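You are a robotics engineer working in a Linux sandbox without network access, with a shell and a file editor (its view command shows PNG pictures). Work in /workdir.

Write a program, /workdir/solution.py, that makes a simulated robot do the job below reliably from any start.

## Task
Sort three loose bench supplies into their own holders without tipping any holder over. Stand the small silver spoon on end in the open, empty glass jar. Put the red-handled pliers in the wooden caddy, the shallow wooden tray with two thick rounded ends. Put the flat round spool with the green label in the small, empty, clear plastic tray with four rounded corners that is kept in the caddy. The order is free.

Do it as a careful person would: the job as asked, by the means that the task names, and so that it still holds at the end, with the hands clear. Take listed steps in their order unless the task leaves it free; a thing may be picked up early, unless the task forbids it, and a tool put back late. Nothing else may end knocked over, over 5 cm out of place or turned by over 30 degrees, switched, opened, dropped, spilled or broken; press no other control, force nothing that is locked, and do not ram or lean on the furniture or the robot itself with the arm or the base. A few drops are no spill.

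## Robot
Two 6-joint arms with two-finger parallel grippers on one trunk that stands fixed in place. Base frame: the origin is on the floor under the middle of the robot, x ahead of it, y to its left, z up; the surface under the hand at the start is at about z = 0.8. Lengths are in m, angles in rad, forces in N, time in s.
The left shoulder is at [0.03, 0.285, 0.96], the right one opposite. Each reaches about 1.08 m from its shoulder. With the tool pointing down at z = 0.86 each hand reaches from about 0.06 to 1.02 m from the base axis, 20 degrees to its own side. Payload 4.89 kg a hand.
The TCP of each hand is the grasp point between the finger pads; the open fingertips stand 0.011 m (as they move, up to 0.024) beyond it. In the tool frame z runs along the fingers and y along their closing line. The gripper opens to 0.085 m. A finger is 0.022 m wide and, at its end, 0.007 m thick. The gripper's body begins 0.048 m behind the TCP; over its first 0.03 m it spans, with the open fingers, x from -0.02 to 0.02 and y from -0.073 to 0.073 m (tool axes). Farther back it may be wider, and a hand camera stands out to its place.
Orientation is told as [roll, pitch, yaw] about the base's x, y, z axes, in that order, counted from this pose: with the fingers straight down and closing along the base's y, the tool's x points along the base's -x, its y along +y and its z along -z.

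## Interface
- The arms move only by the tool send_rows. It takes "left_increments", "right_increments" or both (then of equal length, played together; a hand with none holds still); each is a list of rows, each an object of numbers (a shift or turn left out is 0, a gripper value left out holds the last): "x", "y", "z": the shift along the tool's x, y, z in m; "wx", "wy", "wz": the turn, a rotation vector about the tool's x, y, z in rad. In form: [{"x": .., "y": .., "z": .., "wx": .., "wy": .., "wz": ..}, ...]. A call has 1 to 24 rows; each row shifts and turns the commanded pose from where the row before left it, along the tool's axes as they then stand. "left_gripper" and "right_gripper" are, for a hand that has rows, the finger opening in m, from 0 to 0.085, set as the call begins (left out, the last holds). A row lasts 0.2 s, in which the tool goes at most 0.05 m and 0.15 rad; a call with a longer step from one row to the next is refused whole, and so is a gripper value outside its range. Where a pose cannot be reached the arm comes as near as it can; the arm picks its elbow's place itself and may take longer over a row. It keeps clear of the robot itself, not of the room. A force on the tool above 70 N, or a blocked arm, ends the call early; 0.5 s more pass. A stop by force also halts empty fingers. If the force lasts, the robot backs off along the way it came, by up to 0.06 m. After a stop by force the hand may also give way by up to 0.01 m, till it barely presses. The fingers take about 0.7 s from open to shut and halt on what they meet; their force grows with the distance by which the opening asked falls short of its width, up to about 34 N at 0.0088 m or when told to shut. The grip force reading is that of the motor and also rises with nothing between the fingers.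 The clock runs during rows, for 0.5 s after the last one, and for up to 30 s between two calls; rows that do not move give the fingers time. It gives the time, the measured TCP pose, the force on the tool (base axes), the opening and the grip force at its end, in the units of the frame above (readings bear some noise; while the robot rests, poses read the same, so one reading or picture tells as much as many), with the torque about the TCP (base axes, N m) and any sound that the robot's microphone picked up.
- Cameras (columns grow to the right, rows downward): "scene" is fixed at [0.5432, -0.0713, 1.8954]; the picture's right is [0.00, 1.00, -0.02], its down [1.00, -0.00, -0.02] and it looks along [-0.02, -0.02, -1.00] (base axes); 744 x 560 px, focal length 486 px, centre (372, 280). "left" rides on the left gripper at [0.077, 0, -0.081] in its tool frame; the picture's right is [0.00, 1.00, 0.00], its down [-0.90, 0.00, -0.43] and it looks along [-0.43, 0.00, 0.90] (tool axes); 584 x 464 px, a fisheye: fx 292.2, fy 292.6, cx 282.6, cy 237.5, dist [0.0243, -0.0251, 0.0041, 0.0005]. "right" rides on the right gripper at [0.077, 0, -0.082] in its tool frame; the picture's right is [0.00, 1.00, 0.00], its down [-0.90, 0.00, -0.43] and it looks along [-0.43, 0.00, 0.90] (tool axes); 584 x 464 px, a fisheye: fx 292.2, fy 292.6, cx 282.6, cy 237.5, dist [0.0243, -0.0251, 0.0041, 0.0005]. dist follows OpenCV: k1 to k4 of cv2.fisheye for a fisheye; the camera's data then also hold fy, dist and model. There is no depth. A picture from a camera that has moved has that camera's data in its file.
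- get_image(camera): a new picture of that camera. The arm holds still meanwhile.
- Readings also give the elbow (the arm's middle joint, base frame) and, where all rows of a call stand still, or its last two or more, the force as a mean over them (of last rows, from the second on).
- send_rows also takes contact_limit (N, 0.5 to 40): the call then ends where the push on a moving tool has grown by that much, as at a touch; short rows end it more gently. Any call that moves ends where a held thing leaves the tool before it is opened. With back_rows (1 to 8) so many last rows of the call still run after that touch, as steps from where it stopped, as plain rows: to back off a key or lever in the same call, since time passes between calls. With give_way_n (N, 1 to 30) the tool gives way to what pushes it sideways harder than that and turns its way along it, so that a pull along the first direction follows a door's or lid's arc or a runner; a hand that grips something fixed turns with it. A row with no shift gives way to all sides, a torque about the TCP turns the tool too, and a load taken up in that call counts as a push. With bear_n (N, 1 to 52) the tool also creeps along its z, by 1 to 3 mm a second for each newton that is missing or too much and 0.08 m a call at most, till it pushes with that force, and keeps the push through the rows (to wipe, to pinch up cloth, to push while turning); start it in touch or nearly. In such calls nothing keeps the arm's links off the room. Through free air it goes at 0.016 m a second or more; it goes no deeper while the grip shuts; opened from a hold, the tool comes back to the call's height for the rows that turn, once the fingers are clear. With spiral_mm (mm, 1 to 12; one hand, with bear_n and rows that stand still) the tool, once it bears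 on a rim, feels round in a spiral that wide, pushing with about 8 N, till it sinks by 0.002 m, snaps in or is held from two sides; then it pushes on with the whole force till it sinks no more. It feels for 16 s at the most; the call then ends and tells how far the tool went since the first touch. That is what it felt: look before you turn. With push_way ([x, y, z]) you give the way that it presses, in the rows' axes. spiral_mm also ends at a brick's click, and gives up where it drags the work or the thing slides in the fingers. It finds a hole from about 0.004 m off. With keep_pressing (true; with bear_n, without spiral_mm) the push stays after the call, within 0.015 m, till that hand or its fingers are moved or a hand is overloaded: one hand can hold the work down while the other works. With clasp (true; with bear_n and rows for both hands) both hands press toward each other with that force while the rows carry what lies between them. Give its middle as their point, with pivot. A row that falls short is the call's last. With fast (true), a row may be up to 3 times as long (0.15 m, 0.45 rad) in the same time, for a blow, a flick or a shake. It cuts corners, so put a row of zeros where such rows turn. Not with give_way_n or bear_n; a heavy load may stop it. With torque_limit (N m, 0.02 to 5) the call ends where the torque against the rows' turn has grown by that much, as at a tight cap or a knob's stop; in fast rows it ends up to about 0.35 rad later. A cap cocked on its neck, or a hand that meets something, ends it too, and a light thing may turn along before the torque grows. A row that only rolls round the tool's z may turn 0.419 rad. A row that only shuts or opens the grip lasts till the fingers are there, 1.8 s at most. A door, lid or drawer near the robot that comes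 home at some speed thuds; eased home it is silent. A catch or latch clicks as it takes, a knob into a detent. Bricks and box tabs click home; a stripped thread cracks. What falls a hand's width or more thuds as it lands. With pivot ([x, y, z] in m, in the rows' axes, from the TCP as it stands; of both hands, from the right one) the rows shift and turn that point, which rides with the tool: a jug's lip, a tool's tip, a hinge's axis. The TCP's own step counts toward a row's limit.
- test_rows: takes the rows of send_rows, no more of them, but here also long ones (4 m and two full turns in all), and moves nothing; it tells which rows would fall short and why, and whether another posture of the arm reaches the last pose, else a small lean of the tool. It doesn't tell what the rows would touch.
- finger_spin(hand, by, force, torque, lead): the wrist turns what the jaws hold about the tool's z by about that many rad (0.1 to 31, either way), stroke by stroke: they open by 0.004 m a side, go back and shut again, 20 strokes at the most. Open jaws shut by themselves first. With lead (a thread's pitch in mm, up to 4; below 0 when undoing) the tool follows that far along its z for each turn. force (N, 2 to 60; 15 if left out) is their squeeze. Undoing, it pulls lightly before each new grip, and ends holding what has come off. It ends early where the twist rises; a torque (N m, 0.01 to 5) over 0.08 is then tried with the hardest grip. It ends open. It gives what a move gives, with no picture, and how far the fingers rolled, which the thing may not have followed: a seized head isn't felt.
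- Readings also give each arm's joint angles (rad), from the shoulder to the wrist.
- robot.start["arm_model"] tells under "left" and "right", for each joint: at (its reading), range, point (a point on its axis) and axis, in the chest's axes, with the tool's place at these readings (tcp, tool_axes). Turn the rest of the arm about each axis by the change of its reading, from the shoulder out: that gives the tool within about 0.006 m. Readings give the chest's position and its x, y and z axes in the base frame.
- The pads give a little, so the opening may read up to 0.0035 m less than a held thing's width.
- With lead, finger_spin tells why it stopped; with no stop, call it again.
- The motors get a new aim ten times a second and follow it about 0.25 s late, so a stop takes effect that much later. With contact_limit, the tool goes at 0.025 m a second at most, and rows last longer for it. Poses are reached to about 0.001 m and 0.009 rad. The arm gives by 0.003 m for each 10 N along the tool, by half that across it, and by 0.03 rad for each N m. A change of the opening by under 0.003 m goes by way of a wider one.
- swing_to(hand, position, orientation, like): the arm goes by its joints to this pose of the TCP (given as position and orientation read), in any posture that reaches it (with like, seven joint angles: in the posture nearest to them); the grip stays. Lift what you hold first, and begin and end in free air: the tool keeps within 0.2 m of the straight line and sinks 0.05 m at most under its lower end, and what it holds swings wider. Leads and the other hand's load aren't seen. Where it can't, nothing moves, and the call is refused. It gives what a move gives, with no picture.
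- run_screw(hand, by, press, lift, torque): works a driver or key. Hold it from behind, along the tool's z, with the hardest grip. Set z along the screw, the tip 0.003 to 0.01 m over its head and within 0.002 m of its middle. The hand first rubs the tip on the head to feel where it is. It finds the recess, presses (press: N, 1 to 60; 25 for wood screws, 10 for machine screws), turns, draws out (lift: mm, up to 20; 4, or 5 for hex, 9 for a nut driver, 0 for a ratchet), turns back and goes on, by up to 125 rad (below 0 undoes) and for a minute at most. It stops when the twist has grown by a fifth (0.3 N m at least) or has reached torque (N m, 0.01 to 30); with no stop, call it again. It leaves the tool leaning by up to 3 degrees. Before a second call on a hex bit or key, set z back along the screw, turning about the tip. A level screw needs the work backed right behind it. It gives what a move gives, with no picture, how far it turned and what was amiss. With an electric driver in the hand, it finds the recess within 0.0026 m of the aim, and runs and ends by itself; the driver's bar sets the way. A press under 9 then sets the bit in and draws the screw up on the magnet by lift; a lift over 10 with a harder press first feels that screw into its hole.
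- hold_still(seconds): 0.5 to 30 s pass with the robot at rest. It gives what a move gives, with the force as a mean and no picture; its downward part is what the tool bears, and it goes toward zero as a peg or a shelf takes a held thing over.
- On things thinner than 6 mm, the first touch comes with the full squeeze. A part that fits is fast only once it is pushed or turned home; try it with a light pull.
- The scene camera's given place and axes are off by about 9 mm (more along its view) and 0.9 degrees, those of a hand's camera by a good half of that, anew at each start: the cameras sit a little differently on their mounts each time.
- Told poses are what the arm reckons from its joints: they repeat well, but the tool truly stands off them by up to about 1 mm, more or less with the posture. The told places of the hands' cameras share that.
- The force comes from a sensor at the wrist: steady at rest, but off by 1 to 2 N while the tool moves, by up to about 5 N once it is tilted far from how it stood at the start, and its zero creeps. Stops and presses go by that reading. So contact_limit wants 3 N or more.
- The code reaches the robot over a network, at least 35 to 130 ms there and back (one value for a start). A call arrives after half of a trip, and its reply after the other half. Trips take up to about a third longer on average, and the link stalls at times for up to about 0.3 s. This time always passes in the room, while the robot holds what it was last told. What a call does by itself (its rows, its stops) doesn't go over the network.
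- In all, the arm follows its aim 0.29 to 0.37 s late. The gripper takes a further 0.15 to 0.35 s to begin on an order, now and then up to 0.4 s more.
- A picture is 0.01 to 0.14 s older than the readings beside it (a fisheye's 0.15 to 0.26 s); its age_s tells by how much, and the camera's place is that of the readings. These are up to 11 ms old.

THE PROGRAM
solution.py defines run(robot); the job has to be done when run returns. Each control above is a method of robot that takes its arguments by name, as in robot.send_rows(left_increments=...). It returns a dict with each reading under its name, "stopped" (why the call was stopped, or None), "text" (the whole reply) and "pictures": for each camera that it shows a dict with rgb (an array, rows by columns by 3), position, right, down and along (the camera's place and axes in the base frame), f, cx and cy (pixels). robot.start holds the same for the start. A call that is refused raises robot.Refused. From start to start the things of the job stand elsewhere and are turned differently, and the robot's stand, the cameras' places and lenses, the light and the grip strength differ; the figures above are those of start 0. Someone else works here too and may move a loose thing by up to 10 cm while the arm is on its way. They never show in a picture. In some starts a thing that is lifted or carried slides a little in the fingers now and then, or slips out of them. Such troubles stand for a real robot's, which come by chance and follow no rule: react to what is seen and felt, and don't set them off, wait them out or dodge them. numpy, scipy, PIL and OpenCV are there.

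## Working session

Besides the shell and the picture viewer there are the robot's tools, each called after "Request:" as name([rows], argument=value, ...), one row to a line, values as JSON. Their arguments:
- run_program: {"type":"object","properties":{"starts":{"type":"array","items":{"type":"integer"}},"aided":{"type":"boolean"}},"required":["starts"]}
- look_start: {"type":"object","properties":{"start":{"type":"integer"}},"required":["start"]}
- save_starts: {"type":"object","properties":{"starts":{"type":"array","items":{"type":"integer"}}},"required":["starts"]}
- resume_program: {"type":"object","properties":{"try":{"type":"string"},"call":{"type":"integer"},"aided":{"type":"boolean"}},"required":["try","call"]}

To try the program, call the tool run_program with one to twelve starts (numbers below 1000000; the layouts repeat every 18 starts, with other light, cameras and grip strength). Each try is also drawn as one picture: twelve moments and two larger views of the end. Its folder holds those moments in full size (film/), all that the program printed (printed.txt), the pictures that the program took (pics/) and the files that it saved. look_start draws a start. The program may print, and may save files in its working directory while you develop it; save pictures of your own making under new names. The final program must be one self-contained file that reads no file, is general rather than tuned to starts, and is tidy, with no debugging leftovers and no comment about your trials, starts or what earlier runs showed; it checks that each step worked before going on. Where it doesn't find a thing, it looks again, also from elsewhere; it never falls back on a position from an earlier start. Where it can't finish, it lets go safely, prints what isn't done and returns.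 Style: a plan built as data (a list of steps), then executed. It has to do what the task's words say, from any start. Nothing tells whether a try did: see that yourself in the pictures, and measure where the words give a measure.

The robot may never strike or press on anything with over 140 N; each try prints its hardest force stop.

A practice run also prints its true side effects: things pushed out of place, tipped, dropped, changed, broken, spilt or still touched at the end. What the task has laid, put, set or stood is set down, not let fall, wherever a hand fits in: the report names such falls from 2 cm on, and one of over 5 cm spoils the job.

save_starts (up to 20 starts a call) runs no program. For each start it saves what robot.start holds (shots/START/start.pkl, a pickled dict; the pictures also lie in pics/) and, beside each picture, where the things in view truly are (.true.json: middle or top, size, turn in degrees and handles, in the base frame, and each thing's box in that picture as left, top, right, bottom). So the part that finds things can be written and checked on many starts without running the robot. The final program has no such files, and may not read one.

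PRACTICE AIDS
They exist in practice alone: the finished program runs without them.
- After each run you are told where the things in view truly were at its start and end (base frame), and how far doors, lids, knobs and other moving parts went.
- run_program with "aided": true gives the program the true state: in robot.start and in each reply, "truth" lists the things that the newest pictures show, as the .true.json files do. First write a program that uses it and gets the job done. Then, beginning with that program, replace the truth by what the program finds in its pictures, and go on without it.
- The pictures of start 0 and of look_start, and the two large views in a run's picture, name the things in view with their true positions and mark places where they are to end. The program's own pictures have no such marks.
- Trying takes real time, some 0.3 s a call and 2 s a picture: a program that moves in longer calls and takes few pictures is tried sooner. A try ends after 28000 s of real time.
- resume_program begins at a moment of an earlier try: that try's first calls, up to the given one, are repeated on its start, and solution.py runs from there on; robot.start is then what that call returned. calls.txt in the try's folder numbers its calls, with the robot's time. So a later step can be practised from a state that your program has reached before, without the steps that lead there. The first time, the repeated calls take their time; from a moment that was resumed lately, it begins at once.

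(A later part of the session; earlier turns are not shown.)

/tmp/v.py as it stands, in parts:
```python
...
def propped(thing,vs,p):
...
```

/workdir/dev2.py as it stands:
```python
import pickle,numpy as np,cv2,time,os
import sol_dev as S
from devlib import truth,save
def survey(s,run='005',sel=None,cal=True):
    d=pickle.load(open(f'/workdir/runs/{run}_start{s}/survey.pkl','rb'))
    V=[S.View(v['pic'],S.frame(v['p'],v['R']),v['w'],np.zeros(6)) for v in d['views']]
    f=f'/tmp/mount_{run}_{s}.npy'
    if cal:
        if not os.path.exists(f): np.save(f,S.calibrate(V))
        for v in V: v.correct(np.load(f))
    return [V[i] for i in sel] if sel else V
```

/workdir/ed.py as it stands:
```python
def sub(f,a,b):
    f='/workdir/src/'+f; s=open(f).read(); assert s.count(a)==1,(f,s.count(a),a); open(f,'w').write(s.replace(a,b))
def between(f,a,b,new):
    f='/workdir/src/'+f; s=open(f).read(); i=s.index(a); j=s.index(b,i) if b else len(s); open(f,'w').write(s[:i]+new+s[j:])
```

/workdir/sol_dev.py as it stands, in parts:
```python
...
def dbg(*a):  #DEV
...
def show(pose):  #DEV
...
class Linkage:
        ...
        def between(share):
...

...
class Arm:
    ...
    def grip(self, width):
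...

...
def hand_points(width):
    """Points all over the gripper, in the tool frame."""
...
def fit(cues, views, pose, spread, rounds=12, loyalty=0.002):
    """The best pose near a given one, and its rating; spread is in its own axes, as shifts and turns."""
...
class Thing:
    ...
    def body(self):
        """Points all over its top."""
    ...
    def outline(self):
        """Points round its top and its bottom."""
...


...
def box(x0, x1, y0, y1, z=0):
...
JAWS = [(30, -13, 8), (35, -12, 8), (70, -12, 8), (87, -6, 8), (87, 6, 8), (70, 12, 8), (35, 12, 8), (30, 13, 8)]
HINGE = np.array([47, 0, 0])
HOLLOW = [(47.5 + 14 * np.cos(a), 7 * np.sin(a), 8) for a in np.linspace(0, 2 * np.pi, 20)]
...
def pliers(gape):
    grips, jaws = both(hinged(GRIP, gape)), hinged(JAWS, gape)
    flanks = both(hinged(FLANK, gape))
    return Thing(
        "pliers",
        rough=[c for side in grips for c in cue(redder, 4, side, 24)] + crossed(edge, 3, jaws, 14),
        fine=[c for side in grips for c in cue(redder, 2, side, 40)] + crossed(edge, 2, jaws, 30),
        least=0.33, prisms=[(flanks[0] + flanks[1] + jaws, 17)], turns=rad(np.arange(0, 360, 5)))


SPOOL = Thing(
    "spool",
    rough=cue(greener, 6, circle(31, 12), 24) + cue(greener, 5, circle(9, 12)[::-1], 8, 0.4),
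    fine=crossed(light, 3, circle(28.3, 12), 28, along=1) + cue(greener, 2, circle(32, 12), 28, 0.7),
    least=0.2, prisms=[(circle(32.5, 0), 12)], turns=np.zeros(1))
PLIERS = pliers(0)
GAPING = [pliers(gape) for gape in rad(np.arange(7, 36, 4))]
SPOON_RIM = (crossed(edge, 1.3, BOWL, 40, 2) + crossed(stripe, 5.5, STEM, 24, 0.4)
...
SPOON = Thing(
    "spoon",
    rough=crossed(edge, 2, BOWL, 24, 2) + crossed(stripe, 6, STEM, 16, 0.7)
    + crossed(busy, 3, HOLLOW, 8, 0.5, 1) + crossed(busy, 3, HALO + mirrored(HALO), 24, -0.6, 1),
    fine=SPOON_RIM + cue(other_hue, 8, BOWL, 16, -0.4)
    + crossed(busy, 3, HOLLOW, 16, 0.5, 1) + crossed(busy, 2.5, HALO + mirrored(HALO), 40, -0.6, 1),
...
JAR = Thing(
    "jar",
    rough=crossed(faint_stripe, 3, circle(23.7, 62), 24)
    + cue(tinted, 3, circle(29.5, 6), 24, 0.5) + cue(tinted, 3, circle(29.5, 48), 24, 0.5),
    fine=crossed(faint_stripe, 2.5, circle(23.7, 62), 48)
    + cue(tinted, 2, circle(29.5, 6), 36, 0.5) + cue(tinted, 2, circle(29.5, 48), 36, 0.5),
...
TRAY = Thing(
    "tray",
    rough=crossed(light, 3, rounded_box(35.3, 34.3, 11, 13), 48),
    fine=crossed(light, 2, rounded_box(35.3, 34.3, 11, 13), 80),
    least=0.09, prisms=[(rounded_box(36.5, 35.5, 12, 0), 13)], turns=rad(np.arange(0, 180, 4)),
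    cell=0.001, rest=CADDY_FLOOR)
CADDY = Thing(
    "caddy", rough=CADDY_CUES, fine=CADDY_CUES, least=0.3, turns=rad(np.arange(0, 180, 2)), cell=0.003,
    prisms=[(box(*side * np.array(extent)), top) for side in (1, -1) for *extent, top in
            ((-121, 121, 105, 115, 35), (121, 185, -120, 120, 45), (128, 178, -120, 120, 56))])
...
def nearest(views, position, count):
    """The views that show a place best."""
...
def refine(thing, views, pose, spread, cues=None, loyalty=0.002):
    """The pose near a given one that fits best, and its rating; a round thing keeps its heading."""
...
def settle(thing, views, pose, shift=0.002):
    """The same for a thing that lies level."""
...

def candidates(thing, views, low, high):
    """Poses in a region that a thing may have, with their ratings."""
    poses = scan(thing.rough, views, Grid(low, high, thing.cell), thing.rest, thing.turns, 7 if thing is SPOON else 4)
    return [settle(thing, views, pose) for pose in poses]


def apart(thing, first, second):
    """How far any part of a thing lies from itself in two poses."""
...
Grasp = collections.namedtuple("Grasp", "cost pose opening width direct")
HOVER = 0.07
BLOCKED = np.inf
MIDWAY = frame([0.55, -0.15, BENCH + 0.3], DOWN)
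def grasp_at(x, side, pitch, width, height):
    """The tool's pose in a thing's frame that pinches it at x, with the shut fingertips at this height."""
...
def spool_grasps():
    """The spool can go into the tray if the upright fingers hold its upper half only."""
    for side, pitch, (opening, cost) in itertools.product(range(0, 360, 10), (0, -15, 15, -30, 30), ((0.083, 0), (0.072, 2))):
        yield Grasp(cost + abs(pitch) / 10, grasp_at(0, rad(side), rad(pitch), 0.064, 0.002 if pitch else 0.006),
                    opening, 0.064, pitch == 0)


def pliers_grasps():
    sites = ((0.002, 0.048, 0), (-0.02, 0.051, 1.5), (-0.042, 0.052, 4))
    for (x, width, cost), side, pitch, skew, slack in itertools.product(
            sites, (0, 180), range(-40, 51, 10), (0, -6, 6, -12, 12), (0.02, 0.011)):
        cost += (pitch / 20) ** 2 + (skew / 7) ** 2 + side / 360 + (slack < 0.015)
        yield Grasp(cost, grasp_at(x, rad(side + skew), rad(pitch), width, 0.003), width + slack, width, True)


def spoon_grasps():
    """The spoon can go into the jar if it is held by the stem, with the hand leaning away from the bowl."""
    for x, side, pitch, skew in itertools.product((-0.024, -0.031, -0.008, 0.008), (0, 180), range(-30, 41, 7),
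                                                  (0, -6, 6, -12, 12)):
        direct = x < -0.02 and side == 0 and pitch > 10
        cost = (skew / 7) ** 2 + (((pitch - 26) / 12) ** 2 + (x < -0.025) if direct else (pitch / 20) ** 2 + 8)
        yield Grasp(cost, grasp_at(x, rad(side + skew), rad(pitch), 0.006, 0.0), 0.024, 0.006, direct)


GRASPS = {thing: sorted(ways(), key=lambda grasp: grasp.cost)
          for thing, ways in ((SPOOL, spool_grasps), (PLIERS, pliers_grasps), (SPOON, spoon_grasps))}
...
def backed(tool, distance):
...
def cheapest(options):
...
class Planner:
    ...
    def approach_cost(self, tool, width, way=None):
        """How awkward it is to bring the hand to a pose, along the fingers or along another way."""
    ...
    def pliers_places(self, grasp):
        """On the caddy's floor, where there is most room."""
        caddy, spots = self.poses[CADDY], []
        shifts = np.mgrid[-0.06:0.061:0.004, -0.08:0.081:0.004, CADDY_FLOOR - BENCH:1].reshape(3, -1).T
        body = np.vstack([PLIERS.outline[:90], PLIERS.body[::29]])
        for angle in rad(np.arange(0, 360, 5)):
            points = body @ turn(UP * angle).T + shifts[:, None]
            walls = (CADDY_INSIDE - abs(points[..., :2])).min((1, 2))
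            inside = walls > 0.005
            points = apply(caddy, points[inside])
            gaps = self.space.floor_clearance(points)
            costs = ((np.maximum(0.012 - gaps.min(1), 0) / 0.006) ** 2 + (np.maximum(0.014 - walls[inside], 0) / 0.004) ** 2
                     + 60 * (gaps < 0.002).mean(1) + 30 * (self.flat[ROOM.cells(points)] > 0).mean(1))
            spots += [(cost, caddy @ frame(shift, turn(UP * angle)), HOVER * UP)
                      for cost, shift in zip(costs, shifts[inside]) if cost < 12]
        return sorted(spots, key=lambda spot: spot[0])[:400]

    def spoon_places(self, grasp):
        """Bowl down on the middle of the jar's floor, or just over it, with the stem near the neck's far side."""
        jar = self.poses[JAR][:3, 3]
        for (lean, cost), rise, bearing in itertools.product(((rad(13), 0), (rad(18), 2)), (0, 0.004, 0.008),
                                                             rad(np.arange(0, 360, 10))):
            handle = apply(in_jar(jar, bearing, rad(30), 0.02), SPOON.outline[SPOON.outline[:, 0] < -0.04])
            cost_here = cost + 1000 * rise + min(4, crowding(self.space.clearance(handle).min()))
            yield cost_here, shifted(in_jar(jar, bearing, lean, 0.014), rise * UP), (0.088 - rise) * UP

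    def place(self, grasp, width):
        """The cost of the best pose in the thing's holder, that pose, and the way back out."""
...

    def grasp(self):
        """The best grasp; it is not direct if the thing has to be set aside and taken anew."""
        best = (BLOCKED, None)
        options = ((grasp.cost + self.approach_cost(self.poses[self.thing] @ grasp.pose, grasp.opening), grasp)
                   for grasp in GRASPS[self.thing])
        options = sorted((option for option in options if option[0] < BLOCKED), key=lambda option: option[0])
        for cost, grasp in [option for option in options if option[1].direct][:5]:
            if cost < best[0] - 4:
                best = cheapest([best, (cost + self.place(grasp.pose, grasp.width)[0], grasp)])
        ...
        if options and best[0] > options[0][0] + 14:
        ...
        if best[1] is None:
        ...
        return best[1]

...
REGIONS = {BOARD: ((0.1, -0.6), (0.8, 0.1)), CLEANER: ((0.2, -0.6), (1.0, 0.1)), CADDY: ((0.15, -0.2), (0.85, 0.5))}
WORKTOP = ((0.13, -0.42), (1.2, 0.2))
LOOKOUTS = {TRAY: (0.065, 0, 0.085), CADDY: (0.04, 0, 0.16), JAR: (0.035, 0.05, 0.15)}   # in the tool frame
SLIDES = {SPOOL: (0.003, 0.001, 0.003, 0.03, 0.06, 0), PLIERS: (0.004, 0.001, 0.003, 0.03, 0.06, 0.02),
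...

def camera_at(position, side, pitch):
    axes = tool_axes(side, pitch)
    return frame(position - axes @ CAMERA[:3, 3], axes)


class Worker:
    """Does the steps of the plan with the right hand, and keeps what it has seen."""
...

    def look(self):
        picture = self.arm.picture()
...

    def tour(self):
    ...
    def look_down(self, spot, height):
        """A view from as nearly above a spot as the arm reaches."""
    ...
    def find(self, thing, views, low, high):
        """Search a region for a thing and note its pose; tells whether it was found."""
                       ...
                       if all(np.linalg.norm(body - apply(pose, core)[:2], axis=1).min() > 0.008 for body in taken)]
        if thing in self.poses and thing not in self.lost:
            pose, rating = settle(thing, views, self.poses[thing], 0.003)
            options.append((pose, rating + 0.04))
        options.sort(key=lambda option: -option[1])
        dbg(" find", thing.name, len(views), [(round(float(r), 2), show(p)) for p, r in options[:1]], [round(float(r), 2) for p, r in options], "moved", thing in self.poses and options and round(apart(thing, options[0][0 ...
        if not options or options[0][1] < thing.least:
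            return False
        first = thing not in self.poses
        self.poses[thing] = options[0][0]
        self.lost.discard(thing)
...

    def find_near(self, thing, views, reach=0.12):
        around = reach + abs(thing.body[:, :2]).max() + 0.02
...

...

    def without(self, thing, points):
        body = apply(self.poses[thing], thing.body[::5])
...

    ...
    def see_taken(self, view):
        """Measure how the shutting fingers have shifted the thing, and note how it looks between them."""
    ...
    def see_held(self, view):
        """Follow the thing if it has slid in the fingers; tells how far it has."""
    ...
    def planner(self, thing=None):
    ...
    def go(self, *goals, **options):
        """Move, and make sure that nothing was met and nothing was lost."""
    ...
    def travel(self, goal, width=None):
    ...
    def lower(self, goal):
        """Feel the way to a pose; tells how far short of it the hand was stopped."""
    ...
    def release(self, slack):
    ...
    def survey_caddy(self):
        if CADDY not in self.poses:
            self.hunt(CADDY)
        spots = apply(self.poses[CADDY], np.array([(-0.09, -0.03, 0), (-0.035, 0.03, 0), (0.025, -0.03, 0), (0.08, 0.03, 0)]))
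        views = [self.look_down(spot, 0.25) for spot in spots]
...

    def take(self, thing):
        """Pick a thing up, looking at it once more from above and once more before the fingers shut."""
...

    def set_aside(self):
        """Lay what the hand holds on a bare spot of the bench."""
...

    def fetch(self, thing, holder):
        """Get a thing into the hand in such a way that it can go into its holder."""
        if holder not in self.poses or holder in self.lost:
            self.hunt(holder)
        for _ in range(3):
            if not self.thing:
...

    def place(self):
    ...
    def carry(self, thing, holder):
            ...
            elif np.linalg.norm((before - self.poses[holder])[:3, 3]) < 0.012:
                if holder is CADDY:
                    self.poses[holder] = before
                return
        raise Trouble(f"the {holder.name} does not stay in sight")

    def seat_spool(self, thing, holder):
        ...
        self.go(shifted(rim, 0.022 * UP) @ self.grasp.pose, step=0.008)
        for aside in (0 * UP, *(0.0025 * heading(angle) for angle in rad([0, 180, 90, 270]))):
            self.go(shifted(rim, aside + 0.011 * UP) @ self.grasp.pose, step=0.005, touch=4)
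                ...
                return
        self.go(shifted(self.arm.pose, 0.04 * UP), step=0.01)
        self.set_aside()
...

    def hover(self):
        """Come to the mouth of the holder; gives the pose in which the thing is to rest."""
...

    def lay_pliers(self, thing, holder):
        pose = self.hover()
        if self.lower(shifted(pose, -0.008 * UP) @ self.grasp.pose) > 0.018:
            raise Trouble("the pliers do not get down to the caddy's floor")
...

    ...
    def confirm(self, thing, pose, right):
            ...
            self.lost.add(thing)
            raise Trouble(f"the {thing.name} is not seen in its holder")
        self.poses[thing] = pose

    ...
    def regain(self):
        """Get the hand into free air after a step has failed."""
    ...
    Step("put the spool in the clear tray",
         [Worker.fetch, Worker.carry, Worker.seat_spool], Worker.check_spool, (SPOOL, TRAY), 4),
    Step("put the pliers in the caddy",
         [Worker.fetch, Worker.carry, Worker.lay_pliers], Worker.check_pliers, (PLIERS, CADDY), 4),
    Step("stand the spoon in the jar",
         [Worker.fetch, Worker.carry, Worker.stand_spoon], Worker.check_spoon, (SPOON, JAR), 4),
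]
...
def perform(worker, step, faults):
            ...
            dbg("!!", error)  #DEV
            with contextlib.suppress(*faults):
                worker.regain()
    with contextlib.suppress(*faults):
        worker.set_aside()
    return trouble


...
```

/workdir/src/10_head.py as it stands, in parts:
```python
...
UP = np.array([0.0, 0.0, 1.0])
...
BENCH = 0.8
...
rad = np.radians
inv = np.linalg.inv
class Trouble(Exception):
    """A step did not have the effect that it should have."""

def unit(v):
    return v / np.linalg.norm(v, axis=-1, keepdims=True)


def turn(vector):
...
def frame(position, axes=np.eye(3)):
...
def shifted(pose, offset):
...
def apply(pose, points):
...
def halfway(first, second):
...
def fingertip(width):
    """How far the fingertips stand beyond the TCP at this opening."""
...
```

View /tmp/a.png

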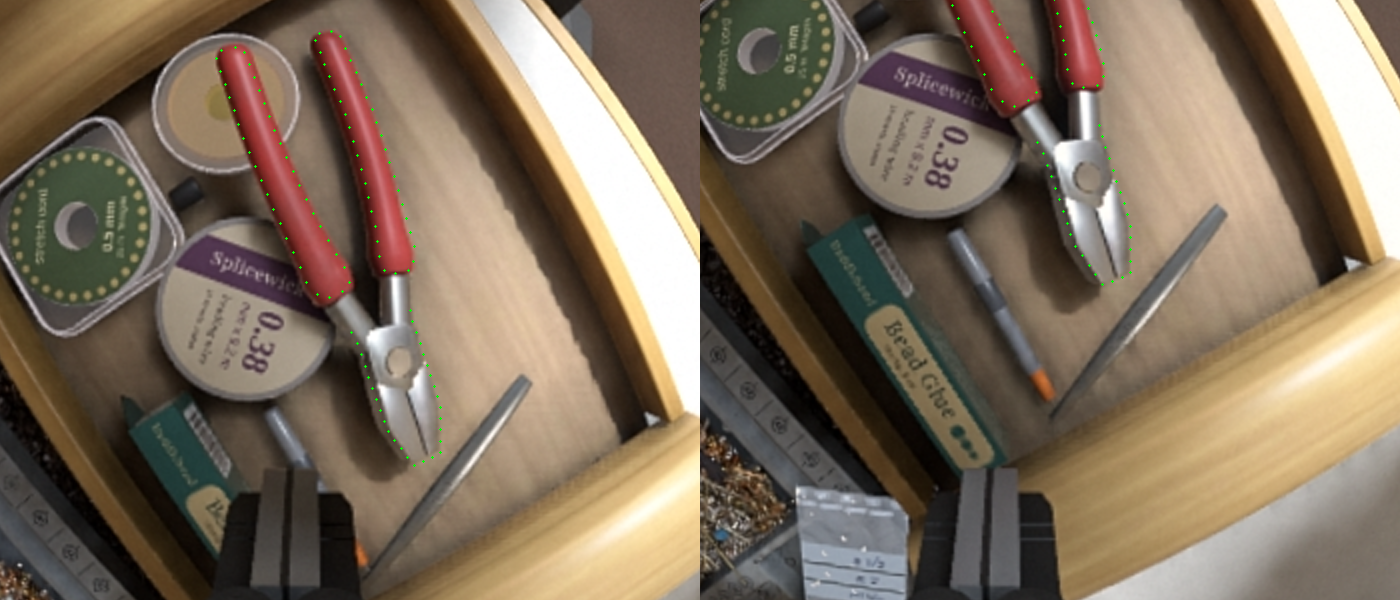

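```bash
cd /workdir; cat > /tmp/e2.py <<'E'
import sys; sys.path.insert(0,'/workdir')
from ed import *
sub('10_head.py','''def unit(v):''','''class DeadEnd(Trouble):
    """Trying the step again at once would not help."""


def unit(v):''')
sub('60_things.py','HINGE = np.array([47, 0, 0])','HINGE = np.array([49, 0, 0])')
sub('60_things.py','rad(np.arange(7, 36, 4))','rad(np.arange(6, 31, 4))')
sub('60_things.py','least=0.33, prisms=[(flanks[0]','least=0.3 if gape else 0.33, prisms=[(flanks[0]')
sub('60_things.py','''def candidates(''','''def propped(thing, views, pose):
    """The same for a thing that may lie on top of others."""
    pose = fit(thing.rough, views, shifted(pose, 0.012 * UP), [0.006, 0.006, 0.012, 0.25, 0.12, 0.06], 8)[0]
    return refine(thing, views, pose, [0.002, 0.002, 0.003, 0.08, 0.04, 0.03])


def candidates(''')

# grasps
sub('70_plan.py','HOVER = 0.07\n','HOVER, LIFT = 0.07, 0.048\n')
sub('70_plan.py','0.002 if pitch else 0.006','0.0 if pitch else 0.0045')
sub('70_plan.py','''        cost += (pitch / 20) ** 2 + (skew / 7) ** 2 + side / 360 + (slack < 0.015)
        yield Grasp(cost, grasp_at(x, rad(side + skew), rad(pitch), width, 0.003), width + slack, width, True)
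''','''        cost += abs(pitch) / 8 + (skew / 7) ** 2 + side / 360 + (slack < 0.015)
        yield Grasp(cost, grasp_at(x, rad(side + skew), rad(pitch), width, 0.0), width + slack, width, True)


def shutting_grasps():
    """Open pliers are narrowest at the front ends of their handles."""
    for (x, opening), side, pitch, skew in itertools.product(((0.012, 0.083), (0.02, 0.078)), (0, 180),
                                                             range(-50, 51, 10), (0, -8, 8)):
        yield Grasp(100 * x + (pitch / 20) ** 2 + (skew / 7) ** 2,
                    grasp_at(x, rad(side + skew), rad(pitch), 0.046, 0.002), opening, 0.046, False)
''')
sub('70_plan.py','''itertools.product((-0.024, -0.031, -0.008, 0.008), (0, 180), range(-30, 41, 7),
                                                  (0, -6, 6, -12, 12)):
        direct = x < -0.02 and side == 0 and pitch > 10
        cost = (skew / 7) ** 2 + (((pitch - 26) / 12) ** 2 + (x < -0.025) if direct else (pitch / 20) ** 2 + 8)
''','''itertools.product((-0.019, -0.024, -0.031, -0.008, 0.008), (0, 180), range(-30, 41, 7),
                                                  (0, -6, 6, -12, 12)):
        direct = x < -0.015 and side == 0 and pitch > 10
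        cost = (skew / 7) ** 2 + (((pitch - 22) / 12) ** 2 + ((x + 0.015) / 0.005) ** 2 if direct
                                  else (pitch / 20) ** 2 + 8 + 100 * abs(x))
''')
sub('70_plan.py','cost_here = cost + 1000 * rise +','cost_here = cost + 400 * rise +')
sub('70_plan.py','spots += [(cost, caddy @ frame(shift, turn(UP * angle)), HOVER * UP)','spots += [(cost, caddy @ frame(shift, turn(UP * angle)), LIFT * UP)')
between('70_plan.py','    def grasp(self):',None,'''    def reachable(self, grasps):
        """Those of the grasps that the hand can make, with their costs; less deep only if need be."""
        pose = self.poses[self.thing]
        ground = max(BENCH, apply(pose, self.thing.outline)[:, 2].min()) - 0.0015
        for rise in (0, 0.003, 0.006):
            raised = (grasp._replace(pose=shifted(grasp.pose, rise * UP)) for grasp in grasps)
            options = [(grasp.cost + self.approach_cost(pose @ grasp.pose, grasp.opening), grasp) for grasp in raised
                       if apply(pose @ grasp.pose, hand_points(grasp.width))[:, 2].min() > ground]
            if cheapest(options)[0] < BLOCKED:
                return sorted((option for option in options if option[0] < BLOCKED), key=lambda option: option[0])
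        raise DeadEnd(f"the hand cannot get at the {self.thing.name}")

    def grasp(self):
        """The best grasp; it is not direct if the thing has to be set aside and taken anew."""
        best, options = (BLOCKED, None), self.reachable(GRASPS[self.thing])
        for cost, grasp in [option for option in options if option[1].direct][:6]:
            if cost < best[0] - 3:
                best = cheapest([best, (cost + self.place(grasp.pose, grasp.width)[0], grasp)])
        dbg("  grasp options", len(options), "direct", round(best[0], 1), "any", round(options[0][0], 1))  #DEV
        return best[1] if best[0] < options[0][0] + 14 else options[0][1]._replace(direct=False)
''')

# the work
sub('80_work.py','LOOKOUTS = {TRAY: (0.065, 0, 0.085), CADDY: (0.04, 0, 0.16), JAR: (0.035, 0.05, 0.15)}   #','LOOKOUTS = {TRAY: (0.065, 0, 0.085), JAR: (0.035, 0.05, 0.15)}   #')
between('80_work.py','        if thing in self.poses and thing not in self.lost:\n            pose, rating = settle','        dbg(" find"','''        if thing in self.poses and thing not in self.lost:
            pose, rating = settle(thing, views, self.poses[thing], 0.003)
            options.append((pose, rating + (0.15 if pose[2, 3] > thing.rest + 0.003 else 0.04)))
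        elif thing in self.lost and thing in GRASPS:
            raised = [propped(thing, nearest(views, pose[:3, 3], 5), pose) for pose, _ in options[:3]]
            dbg(" propped", [(round(float(r), 2), show(p)) for p, r in raised[:1]])  #DEV
            options += [(pose, rating - 0.04) for pose, rating in raised if pose[2, 3] > thing.rest + 0.003]
        options.sort(key=lambda option: -option[1])
''')
between('80_work.py','    def find_near(','    def without(','''    def surroundings(self, thing, reach):
        around = reach + abs(thing.body[:, :2]).max() + 0.02
        return self.poses[thing][:2, 3] - around, self.poses[thing][:2, 3] + around

    def find_near(self, thing, views):
        return self.find(thing, views, *self.surroundings(thing, 0.12))

    def searches(self, thing):
        """Views from more and more places, each time with the region that they cover."""
        if thing in self.poses:
            spot, views = self.poses[thing][:3, 3], []
            for height, offsets in ((0.24, ((0, 0), (0.04, 0.06))), (0.28, ((0.11, -0.07), (-0.09, -0.06), (-0.04, 0.12)))):
                views += [self.look_down(spot + [*offset, 0], height) for offset in offsets]
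                yield views, *self.surroundings(thing, height - 0.1)
        region = REGIONS.get(thing, WORKTOP)
        yield self.tour(), *region
        yield [self.look_down(np.array([x, y, BENCH]), 0.22)
               for x in np.arange(0.28, 1.1, 0.13) for y in (-0.22, -0.06)], *region

    def hunt(self, thing):
        self.lost.add(thing)
        for search in self.searches(thing):
            if self.find(thing, *search) or thing is PLIERS and self.shut_pliers(*search):
                return
        raise DeadEnd(f"no {thing.name} in sight")

    def shut_pliers(self, views, low, high):
        """Search a region for open pliers and pinch their handles together; tells whether there were any."""
        pose, rating = max((option for form in GAPING for option in candidates(form, views, low, high)),
                           key=lambda option: option[1])
        dbg(" gaping", round(rating, 2), show(pose))  #DEV
        if rating < GAPING[0].least:
            return False
        self.poses[PLIERS] = pose
        grasp = self.planner(PLIERS).reachable(list(shutting_grasps()))[0][1]
        self.travel(backed(pose @ grasp.pose, HOVER), grasp.opening)
        if self.lower(pose @ grasp.pose) > 0.0045:
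            raise Trouble("the fingers met something over the open pliers")
        self.arm.grip(0)
        self.arm.grip(grasp.opening - 0.012)
        self.go(backed(self.arm.pose, HOVER), step=0.015)
        self.lost.discard(PLIERS)
        return True

''')
sub('80_work.py','''        if CADDY not in self.poses:
            self.hunt(CADDY)
''','''        if self.missing(CADDY):
            self.hunt(CADDY)
''')
sub('80_work.py','''    def look(self):''','''    def missing(self, thing):
        return thing not in self.poses or thing in self.lost

    def look(self):''')
sub('80_work.py','''        if thing in self.poses and thing not in self.lost:
            pose, rating = settle''','''        if not self.missing(thing):
            pose, rating = settle''')
between('80_work.py','    def take(self, thing):','    def set_aside','''    def approach(self, thing):
        """Bring the open hand over a thing and see it once more from there; gives the grasp."""
        for _ in range(4):
            if self.missing(thing):
                self.hunt(thing)
            grasp, before = self.planner(thing).grasp(), self.poses[thing]
            dbg(" grasp", thing.name, round(grasp.cost, 1), show(grasp.pose), grasp.opening, grasp.direct)  #DEV
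            self.travel(backed(before @ grasp.pose, HOVER), grasp.opening)
            if not self.find_near(thing, [self.look()]):
                self.lost.add(thing)
            elif apart(thing, before, self.poses[thing]) < 0.012:
                self.poses[thing] = halfway(before, self.poses[thing])
                return grasp
        raise Trouble(f"could not keep the {thing.name} in sight")

    def take(self, thing):
        """Pick a thing up, after a last look before the fingers shut."""
        grasp = self.approach(thing)
        goal = self.poses[thing] @ grasp.pose
        self.lost.add(thing)
        self.go(backed(goal, 0.05), step=0.015)
        if self.lower(goal) > 0.0045:
            raise Trouble(f"the fingers met something over the {thing.name}")
        pose, rating = settle(thing, [self.look()], self.poses[thing], 0.003)
        dbg(" bottom", round(rating, 2), show(inv(self.poses[thing]) @ pose))  #DEV
        if rating < 0.6 * thing.least or apart(thing, pose, self.poses[thing]) > 0.011:
            raise Trouble(f"no {thing.name} between the fingers")
        self.lower(shifted(goal, -0.002 * UP * (thing is SPOON)))
        self.arm.grip(0)
        if not max(0.6 * grasp.width, grasp.width - 0.007) < self.arm.width < grasp.width + 0.006:
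            self.arm.grip(grasp.opening)
            raise Trouble(f"the fingers did not shut well on the {thing.name}")
        self.lost.discard(thing)
        self.thing, self.grasp = thing, grasp._replace(pose=inv(self.poses[thing]) @ self.arm.pose)
        self.see_taken(self.look())
        self.go(backed(self.arm.pose, LIFT), step=0.012)
        self.see_held(self.look())

''')
sub('80_work.py','''        if holder not in self.poses or holder in self.lost:
            self.hunt(holder)
''','''        if self.missing(CADDY) and holder is not JAR:
            self.survey_caddy()
        if self.missing(holder):
            self.hunt(holder)
''')
sub('80_work.py','''                if holder is CADDY:
                    self.poses[holder] = before
''','')
sub('80_work.py','raise Trouble(f"the {holder.name} does not stay in sight")','raise Trouble(f"could not keep the {holder.name} in sight")')
between('80_work.py','        for aside in (0 * UP','        self.go(shifted(self.arm.pose, 0.04 * UP), step=0.01)','''        for aside in np.array(SEAT_SEARCH) @ self.poses[TRAY][:3, :2].T:
            self.go(shifted(rim, aside + 0.011 * UP) @ self.grasp.pose, step=0.005, touch=4)
            view = self.look()
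            self.see_held(view)
            self.check_under(TRAY, view, TRAY.least)
            for height in (0.006, 0.003):
                self.go(shifted(rim, aside + height * UP) @ self.grasp.pose, step=0.003, touch=4)
            tips = apply(self.arm.pose, np.array(box(-0.011, 0.011, -0.035, 0.035, fingertip(self.arm.width))))
            short = self.lower(shifted(self.arm.pose, UP * (rim[2, 3] + 0.0005 - tips[:, 2].min())))
            self.see_held(self.look())
            bottom = apply(self.arm.pose @ inv(self.grasp.pose), SPOOL.outline[:90])
            dbg(" depth", round(rim[2, 3] - bottom[:, 2].max(), 4), round(rim[2, 3] - bottom[:, 2].min(), 4), "short", round(short, 4), show(inv(self.poses[TRAY]) @ self.arm.pose @ inv(self.grasp.pose)))  #DEV
            if short < 0.002 and bottom[:, 2].max() < rim[2, 3] - 0.0012:
                self.release(0.0045)
                self.placed.add(SPOOL)
                return
''')
between('80_work.py','    def hover(self):','        if self.lower(shifted(pose, -0.008','''    def check_under(self, holder, view, least):
        pose, rating = settle(holder, [view], self.poses[holder], 0.003)
        dbg(" under", holder.name, round(rating, 2), show(inv(self.poses[holder]) @ pose))  #DEV
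        if rating < least:
            self.lost.add(holder)
            raise Trouble(f"the {holder.name} is not under the hand")

    def hover(self, holder):
        """Come to the mouth of the holder; gives the pose in which the thing is to rest."""
        for _ in range(4):
            pose, way = self.place()
            self.travel(shifted(pose, way) @ self.grasp.pose)
            view = self.look()
            self.check_under(holder, view, 0.5 * holder.least)
            if self.see_held(view) < 0.004:
                self.go(shifted(pose, way) @ self.grasp.pose, step=0.01)
                return pose
        raise Trouble(f"the fingers keep letting the {self.thing.name} slide")

    def lay_pliers(self, thing, holder):
        pose = self.hover(CADDY)
''')
sub('80_work.py','pose = self.hover()\n        top','pose = self.hover(JAR)\n        top')
sub('80_work.py','[Worker.fetch, Worker.carry, Worker.lay_pliers]','[Worker.fetch, Worker.lay_pliers]')
sub('80_work.py','(SPOOL, TRAY), 4)','(SPOOL, TRAY), 5)')
sub('80_work.py','(PLIERS, CADDY), 4)','(PLIERS, CADDY), 5)')
sub('80_work.py','(SPOON, JAR), 4)','(SPOON, JAR), 6)')
sub('80_work.py','''            with contextlib.suppress(*faults):
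                worker.regain()
''','''            with contextlib.suppress(*faults):
                worker.regain()
            if isinstance(error, DeadEnd):
                break
''')
sub('80_work.py','raise Trouble(f"the {thing.name} is not seen in its holder")','raise Trouble(f"no {thing.name} seen in the holder")')
sub('80_work.py','''

def camera_at(''','''SEAT_SEARCH = [(0, 0), (0, 0.0018), (0, -0.0018), (0.0025, 0), (-0.0025, 0), (0, 0)]     # in the tray's axes


def camera_at(''')
E
python /tmp/e2.py && ./build.sh && cat /tmp/o.py && python -m pyflakes sol_dev.py; grep -n "SEAT_SEARCH =" -B4 -A3 sol_dev.py
```

```text
import sys; sys.path.insert(0,'/workdir')
from stats_grasp import *
sol_dev.dbg=lambda *a:None
for s in map(int,sys.argv[1:]):
    P,R,L=world(s)
    for th in (SPOOL,PLIERS,SPOON):
        t=time.time(); pl=Planner(L,R,P,th)
        try: g=pl.grasp()
        except Trouble as e: print(e); continue
        c,pose,way=pl.place(g.pose,g.width)
        print(s,th.name,'cost %.1f'%g.cost,g.direct,show(g.pose),'gap %.4f'%pl.gap(P[th]@g.pose,g.opening),'place %.1f'%c,pose is not None and (show(inv(P[CADDY])@pose if th is PLIERS else pose),round(pl.gap(pose@g.pose,g.width+.006),4)),'%.1fs'%(time.time()-t))
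        if th is not SPOON: del P[th]
1005-WORKTOP = ((0.13, -0.42), (1.2, 0.2))
1006-LOOKOUTS = {TRAY: (0.065, 0, 0.085), JAR: (0.035, 0.05, 0.15)}   # in the tool frame
1007-SLIDES = {SPOOL: (0.003, 0.001, 0.003, 0.03, 0.06, 0), PLIERS: (0.004, 0.001, 0.003, 0.03, 0.06, 0.02),
1008-          SPOON: (0.004, 0.001, 0.003, 0.03, 0.06, 0.02)}
1009:SEAT_SEARCH = [(0, 0), (0, 0.0018), (0, -0.0018), (0.0025, 0), (-0.0025, 0), (0, 0)]     # in the tray's axes
1010-
1011-
1012-def camera_at(position, side, pitch):
python3.13: No module named pyflakes
```

```bash
cd /workdir; sed -i 's/v=S.View(v\[.pic.\],S.frame(v\[.p.\],v\[.R.\]),/v=S.View(v["pic"],/; s/S.View(v\[.pic.\],S.frame(v\[.p.\],v\[.R.\]),/S.View(v["pic"],/' dev2.py; (python /tmp/o.py 0 1 2 3 4 5 6 7 8 > /tmp/o1.txt &  python /tmp/o.py 9 10 11 12 13 14 15 16 17 > /tmp/o2.txt; wait); cat /tmp/o1.txt /tmp/o2.txt | grep -v spool | sed -e 's/  */ /g' -e 's/np.float..//' | cut -c1-190
```

```text
0 pliers cost 2.9 True [ 2. 0. 21.7] [180. 0. -12.] gap 0.0064 place 3.2 ('[20. 52. 5.] [ 0. 0. 170.]', (0.0072)) 5.6s
0 spoon cost 8.8 False [-7.7 -0. 25.3] [180. 2. -0.] gap 0.0155 place inf False 1.1sTraceback (most recent call last):
  File "/tmp/o.py", line 5, in <module>
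    P,R,L=world(s)
          ~~~~~^^^
  File "/workdir/stats_grasp.py", line 17, in world
    P=tposes(s); pts=np.load(f'/tmp/pts{s}.npy')
                     ~~~~~~~^^^^^^^^^^^^^^^^^^^^
    fid = stack.enter_context(open(os.fspath(file), "rb"))
                              ~~~~^^^^^^^^^^^^^^^^^^^^^^^
FileNotFoundError: [Errno 2] No such file or directory: '/tmp/pts9.npy'
Traceback (most recent call last):
  File "/tmp/o.py", line 5, in <module>
    P,R,L=world(s)
          ~~~~~^^^
  File "/workdir/stats_grasp.py", line 17, in world
    P=tposes(s); pts=np.load(f'/tmp/pts{s}.npy')
                     ~~~~~~~^^^^^^^^^^^^^^^^^^^^
FileNotFoundError: [Errno 2] No such file or directory: '/tmp/pts1.npy'
```

```bash
cd /workdir; ls /tmp/pts*; (python /tmp/o.py 5 8 10 > /tmp/o1.txt &  python /tmp/o.py 11 13 15 17 > /tmp/o2.txt; wait); cat /tmp/o1.txt /tmp/o2.txt | grep -v spool | sed -e 's/  */ /g' -e 's/np.float..//' | cut -c1-190; cp sol_dev.py solution.py
```

```text
/tmp/pts0.npy
/tmp/pts10.npy
/tmp/pts11.npy
/tmp/pts13.npy
/tmp/pts15.npy
/tmp/pts17.npy
/tmp/pts5.npy
/tmp/pts8.npy
5 pliers cost 2.2 True [ 2.9 -0. 23.2] [180. 10. -0.] gap 0.0120 place 3.6 ('[16. 52. 5.] [ 0. 0. 160.]', (0.0056)) 10.4s
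5 spoon cost 11.8 False [13.7 -0.6 27.1] [180. 30. -6.] gap 0.0100 place inf False 1.2s
8 pliers cost 0.0 True [ 2. 0. 21.7] [180. 0. -0.] gap 0.0267 place 3.3 ('[20. 56. 5.] [ 0. 0. 180.]', (0.006)) 6.0s
8 spoon cost 8.8 False [-7.7 -0. 25.3] [180. 2. -0.] gap 0.0174 place inf False 1.3s
10 pliers cost 0.0 True [ 2. 0. 21.7] [180. 0. -0.] gap 0.0084 place 2.9 ('[20. 52. 5.] [ 0. 0. 180.]', (0.0072)) 7.0s
10 spoon cost 0.7 True [-21.8 0. 27.1] [180. -19. -0.] gap 0.0244 place 8.1 ('[ 629.6 -177.9 879.2] [ -0. 77. 140.]', (0.004)) 5.7s
11 pliers cost 0.0 True [ 2. 0. 21.7] [180. 0. -0.] gap 0.0267 place 2.9 ('[20. 52. 5.] [ 0. 0. 180.]', (0.0072)) 6.3s
11 spoon cost 1.5 True [-25.9 0. 26.9] [180. -33. -0.] gap 0.0020 place 7.3 ('[ 682.3 -225.8 879.2] [ 0. 77. 170.]', (0.0049)) 3.8s
13 pliers cost 7.2 True [-43.6 0.2 23.4] [180. -20. -6.] gap 0.0199 place 0.0 ('[16. 48. 5.] [ 0. 0. 165.]', (0.0142)) 17.2s
13 spoon cost 0.7 True [-21.8 0. 27.1] [180. -19. -0.] gap 0.0220 place 8.1 ('[ 792.6 -221.9 879.2] [ -0. 77. 140.]', (0.004)) 4.8s
15 pliers cost 0.0 True [ 2. 0. 21.7] [180. 0. -0.] gap 0.0143 place 3.2 ('[16. 56. 5.] [ 0. 0. 165.]', (0.006)) 6.2s
15 spoon cost 10.1 False [11.5 -0. 27.2] [180. 23. -0.] gap 0.0114 place inf False 1.0s
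17 pliers cost 0.0 True [ 2. 0. 21.7] [180. 0. -0.] gap 0.0267 place 3.2 ('[16. 56. 5.] [ 0. 0. 165.]', (0.006)) 5.3s
17 spoon cost 8.8 False [ 8.3 -0. 25.3] [180. 2. -0.] gap 0.0188 place inf False 0.9s
```

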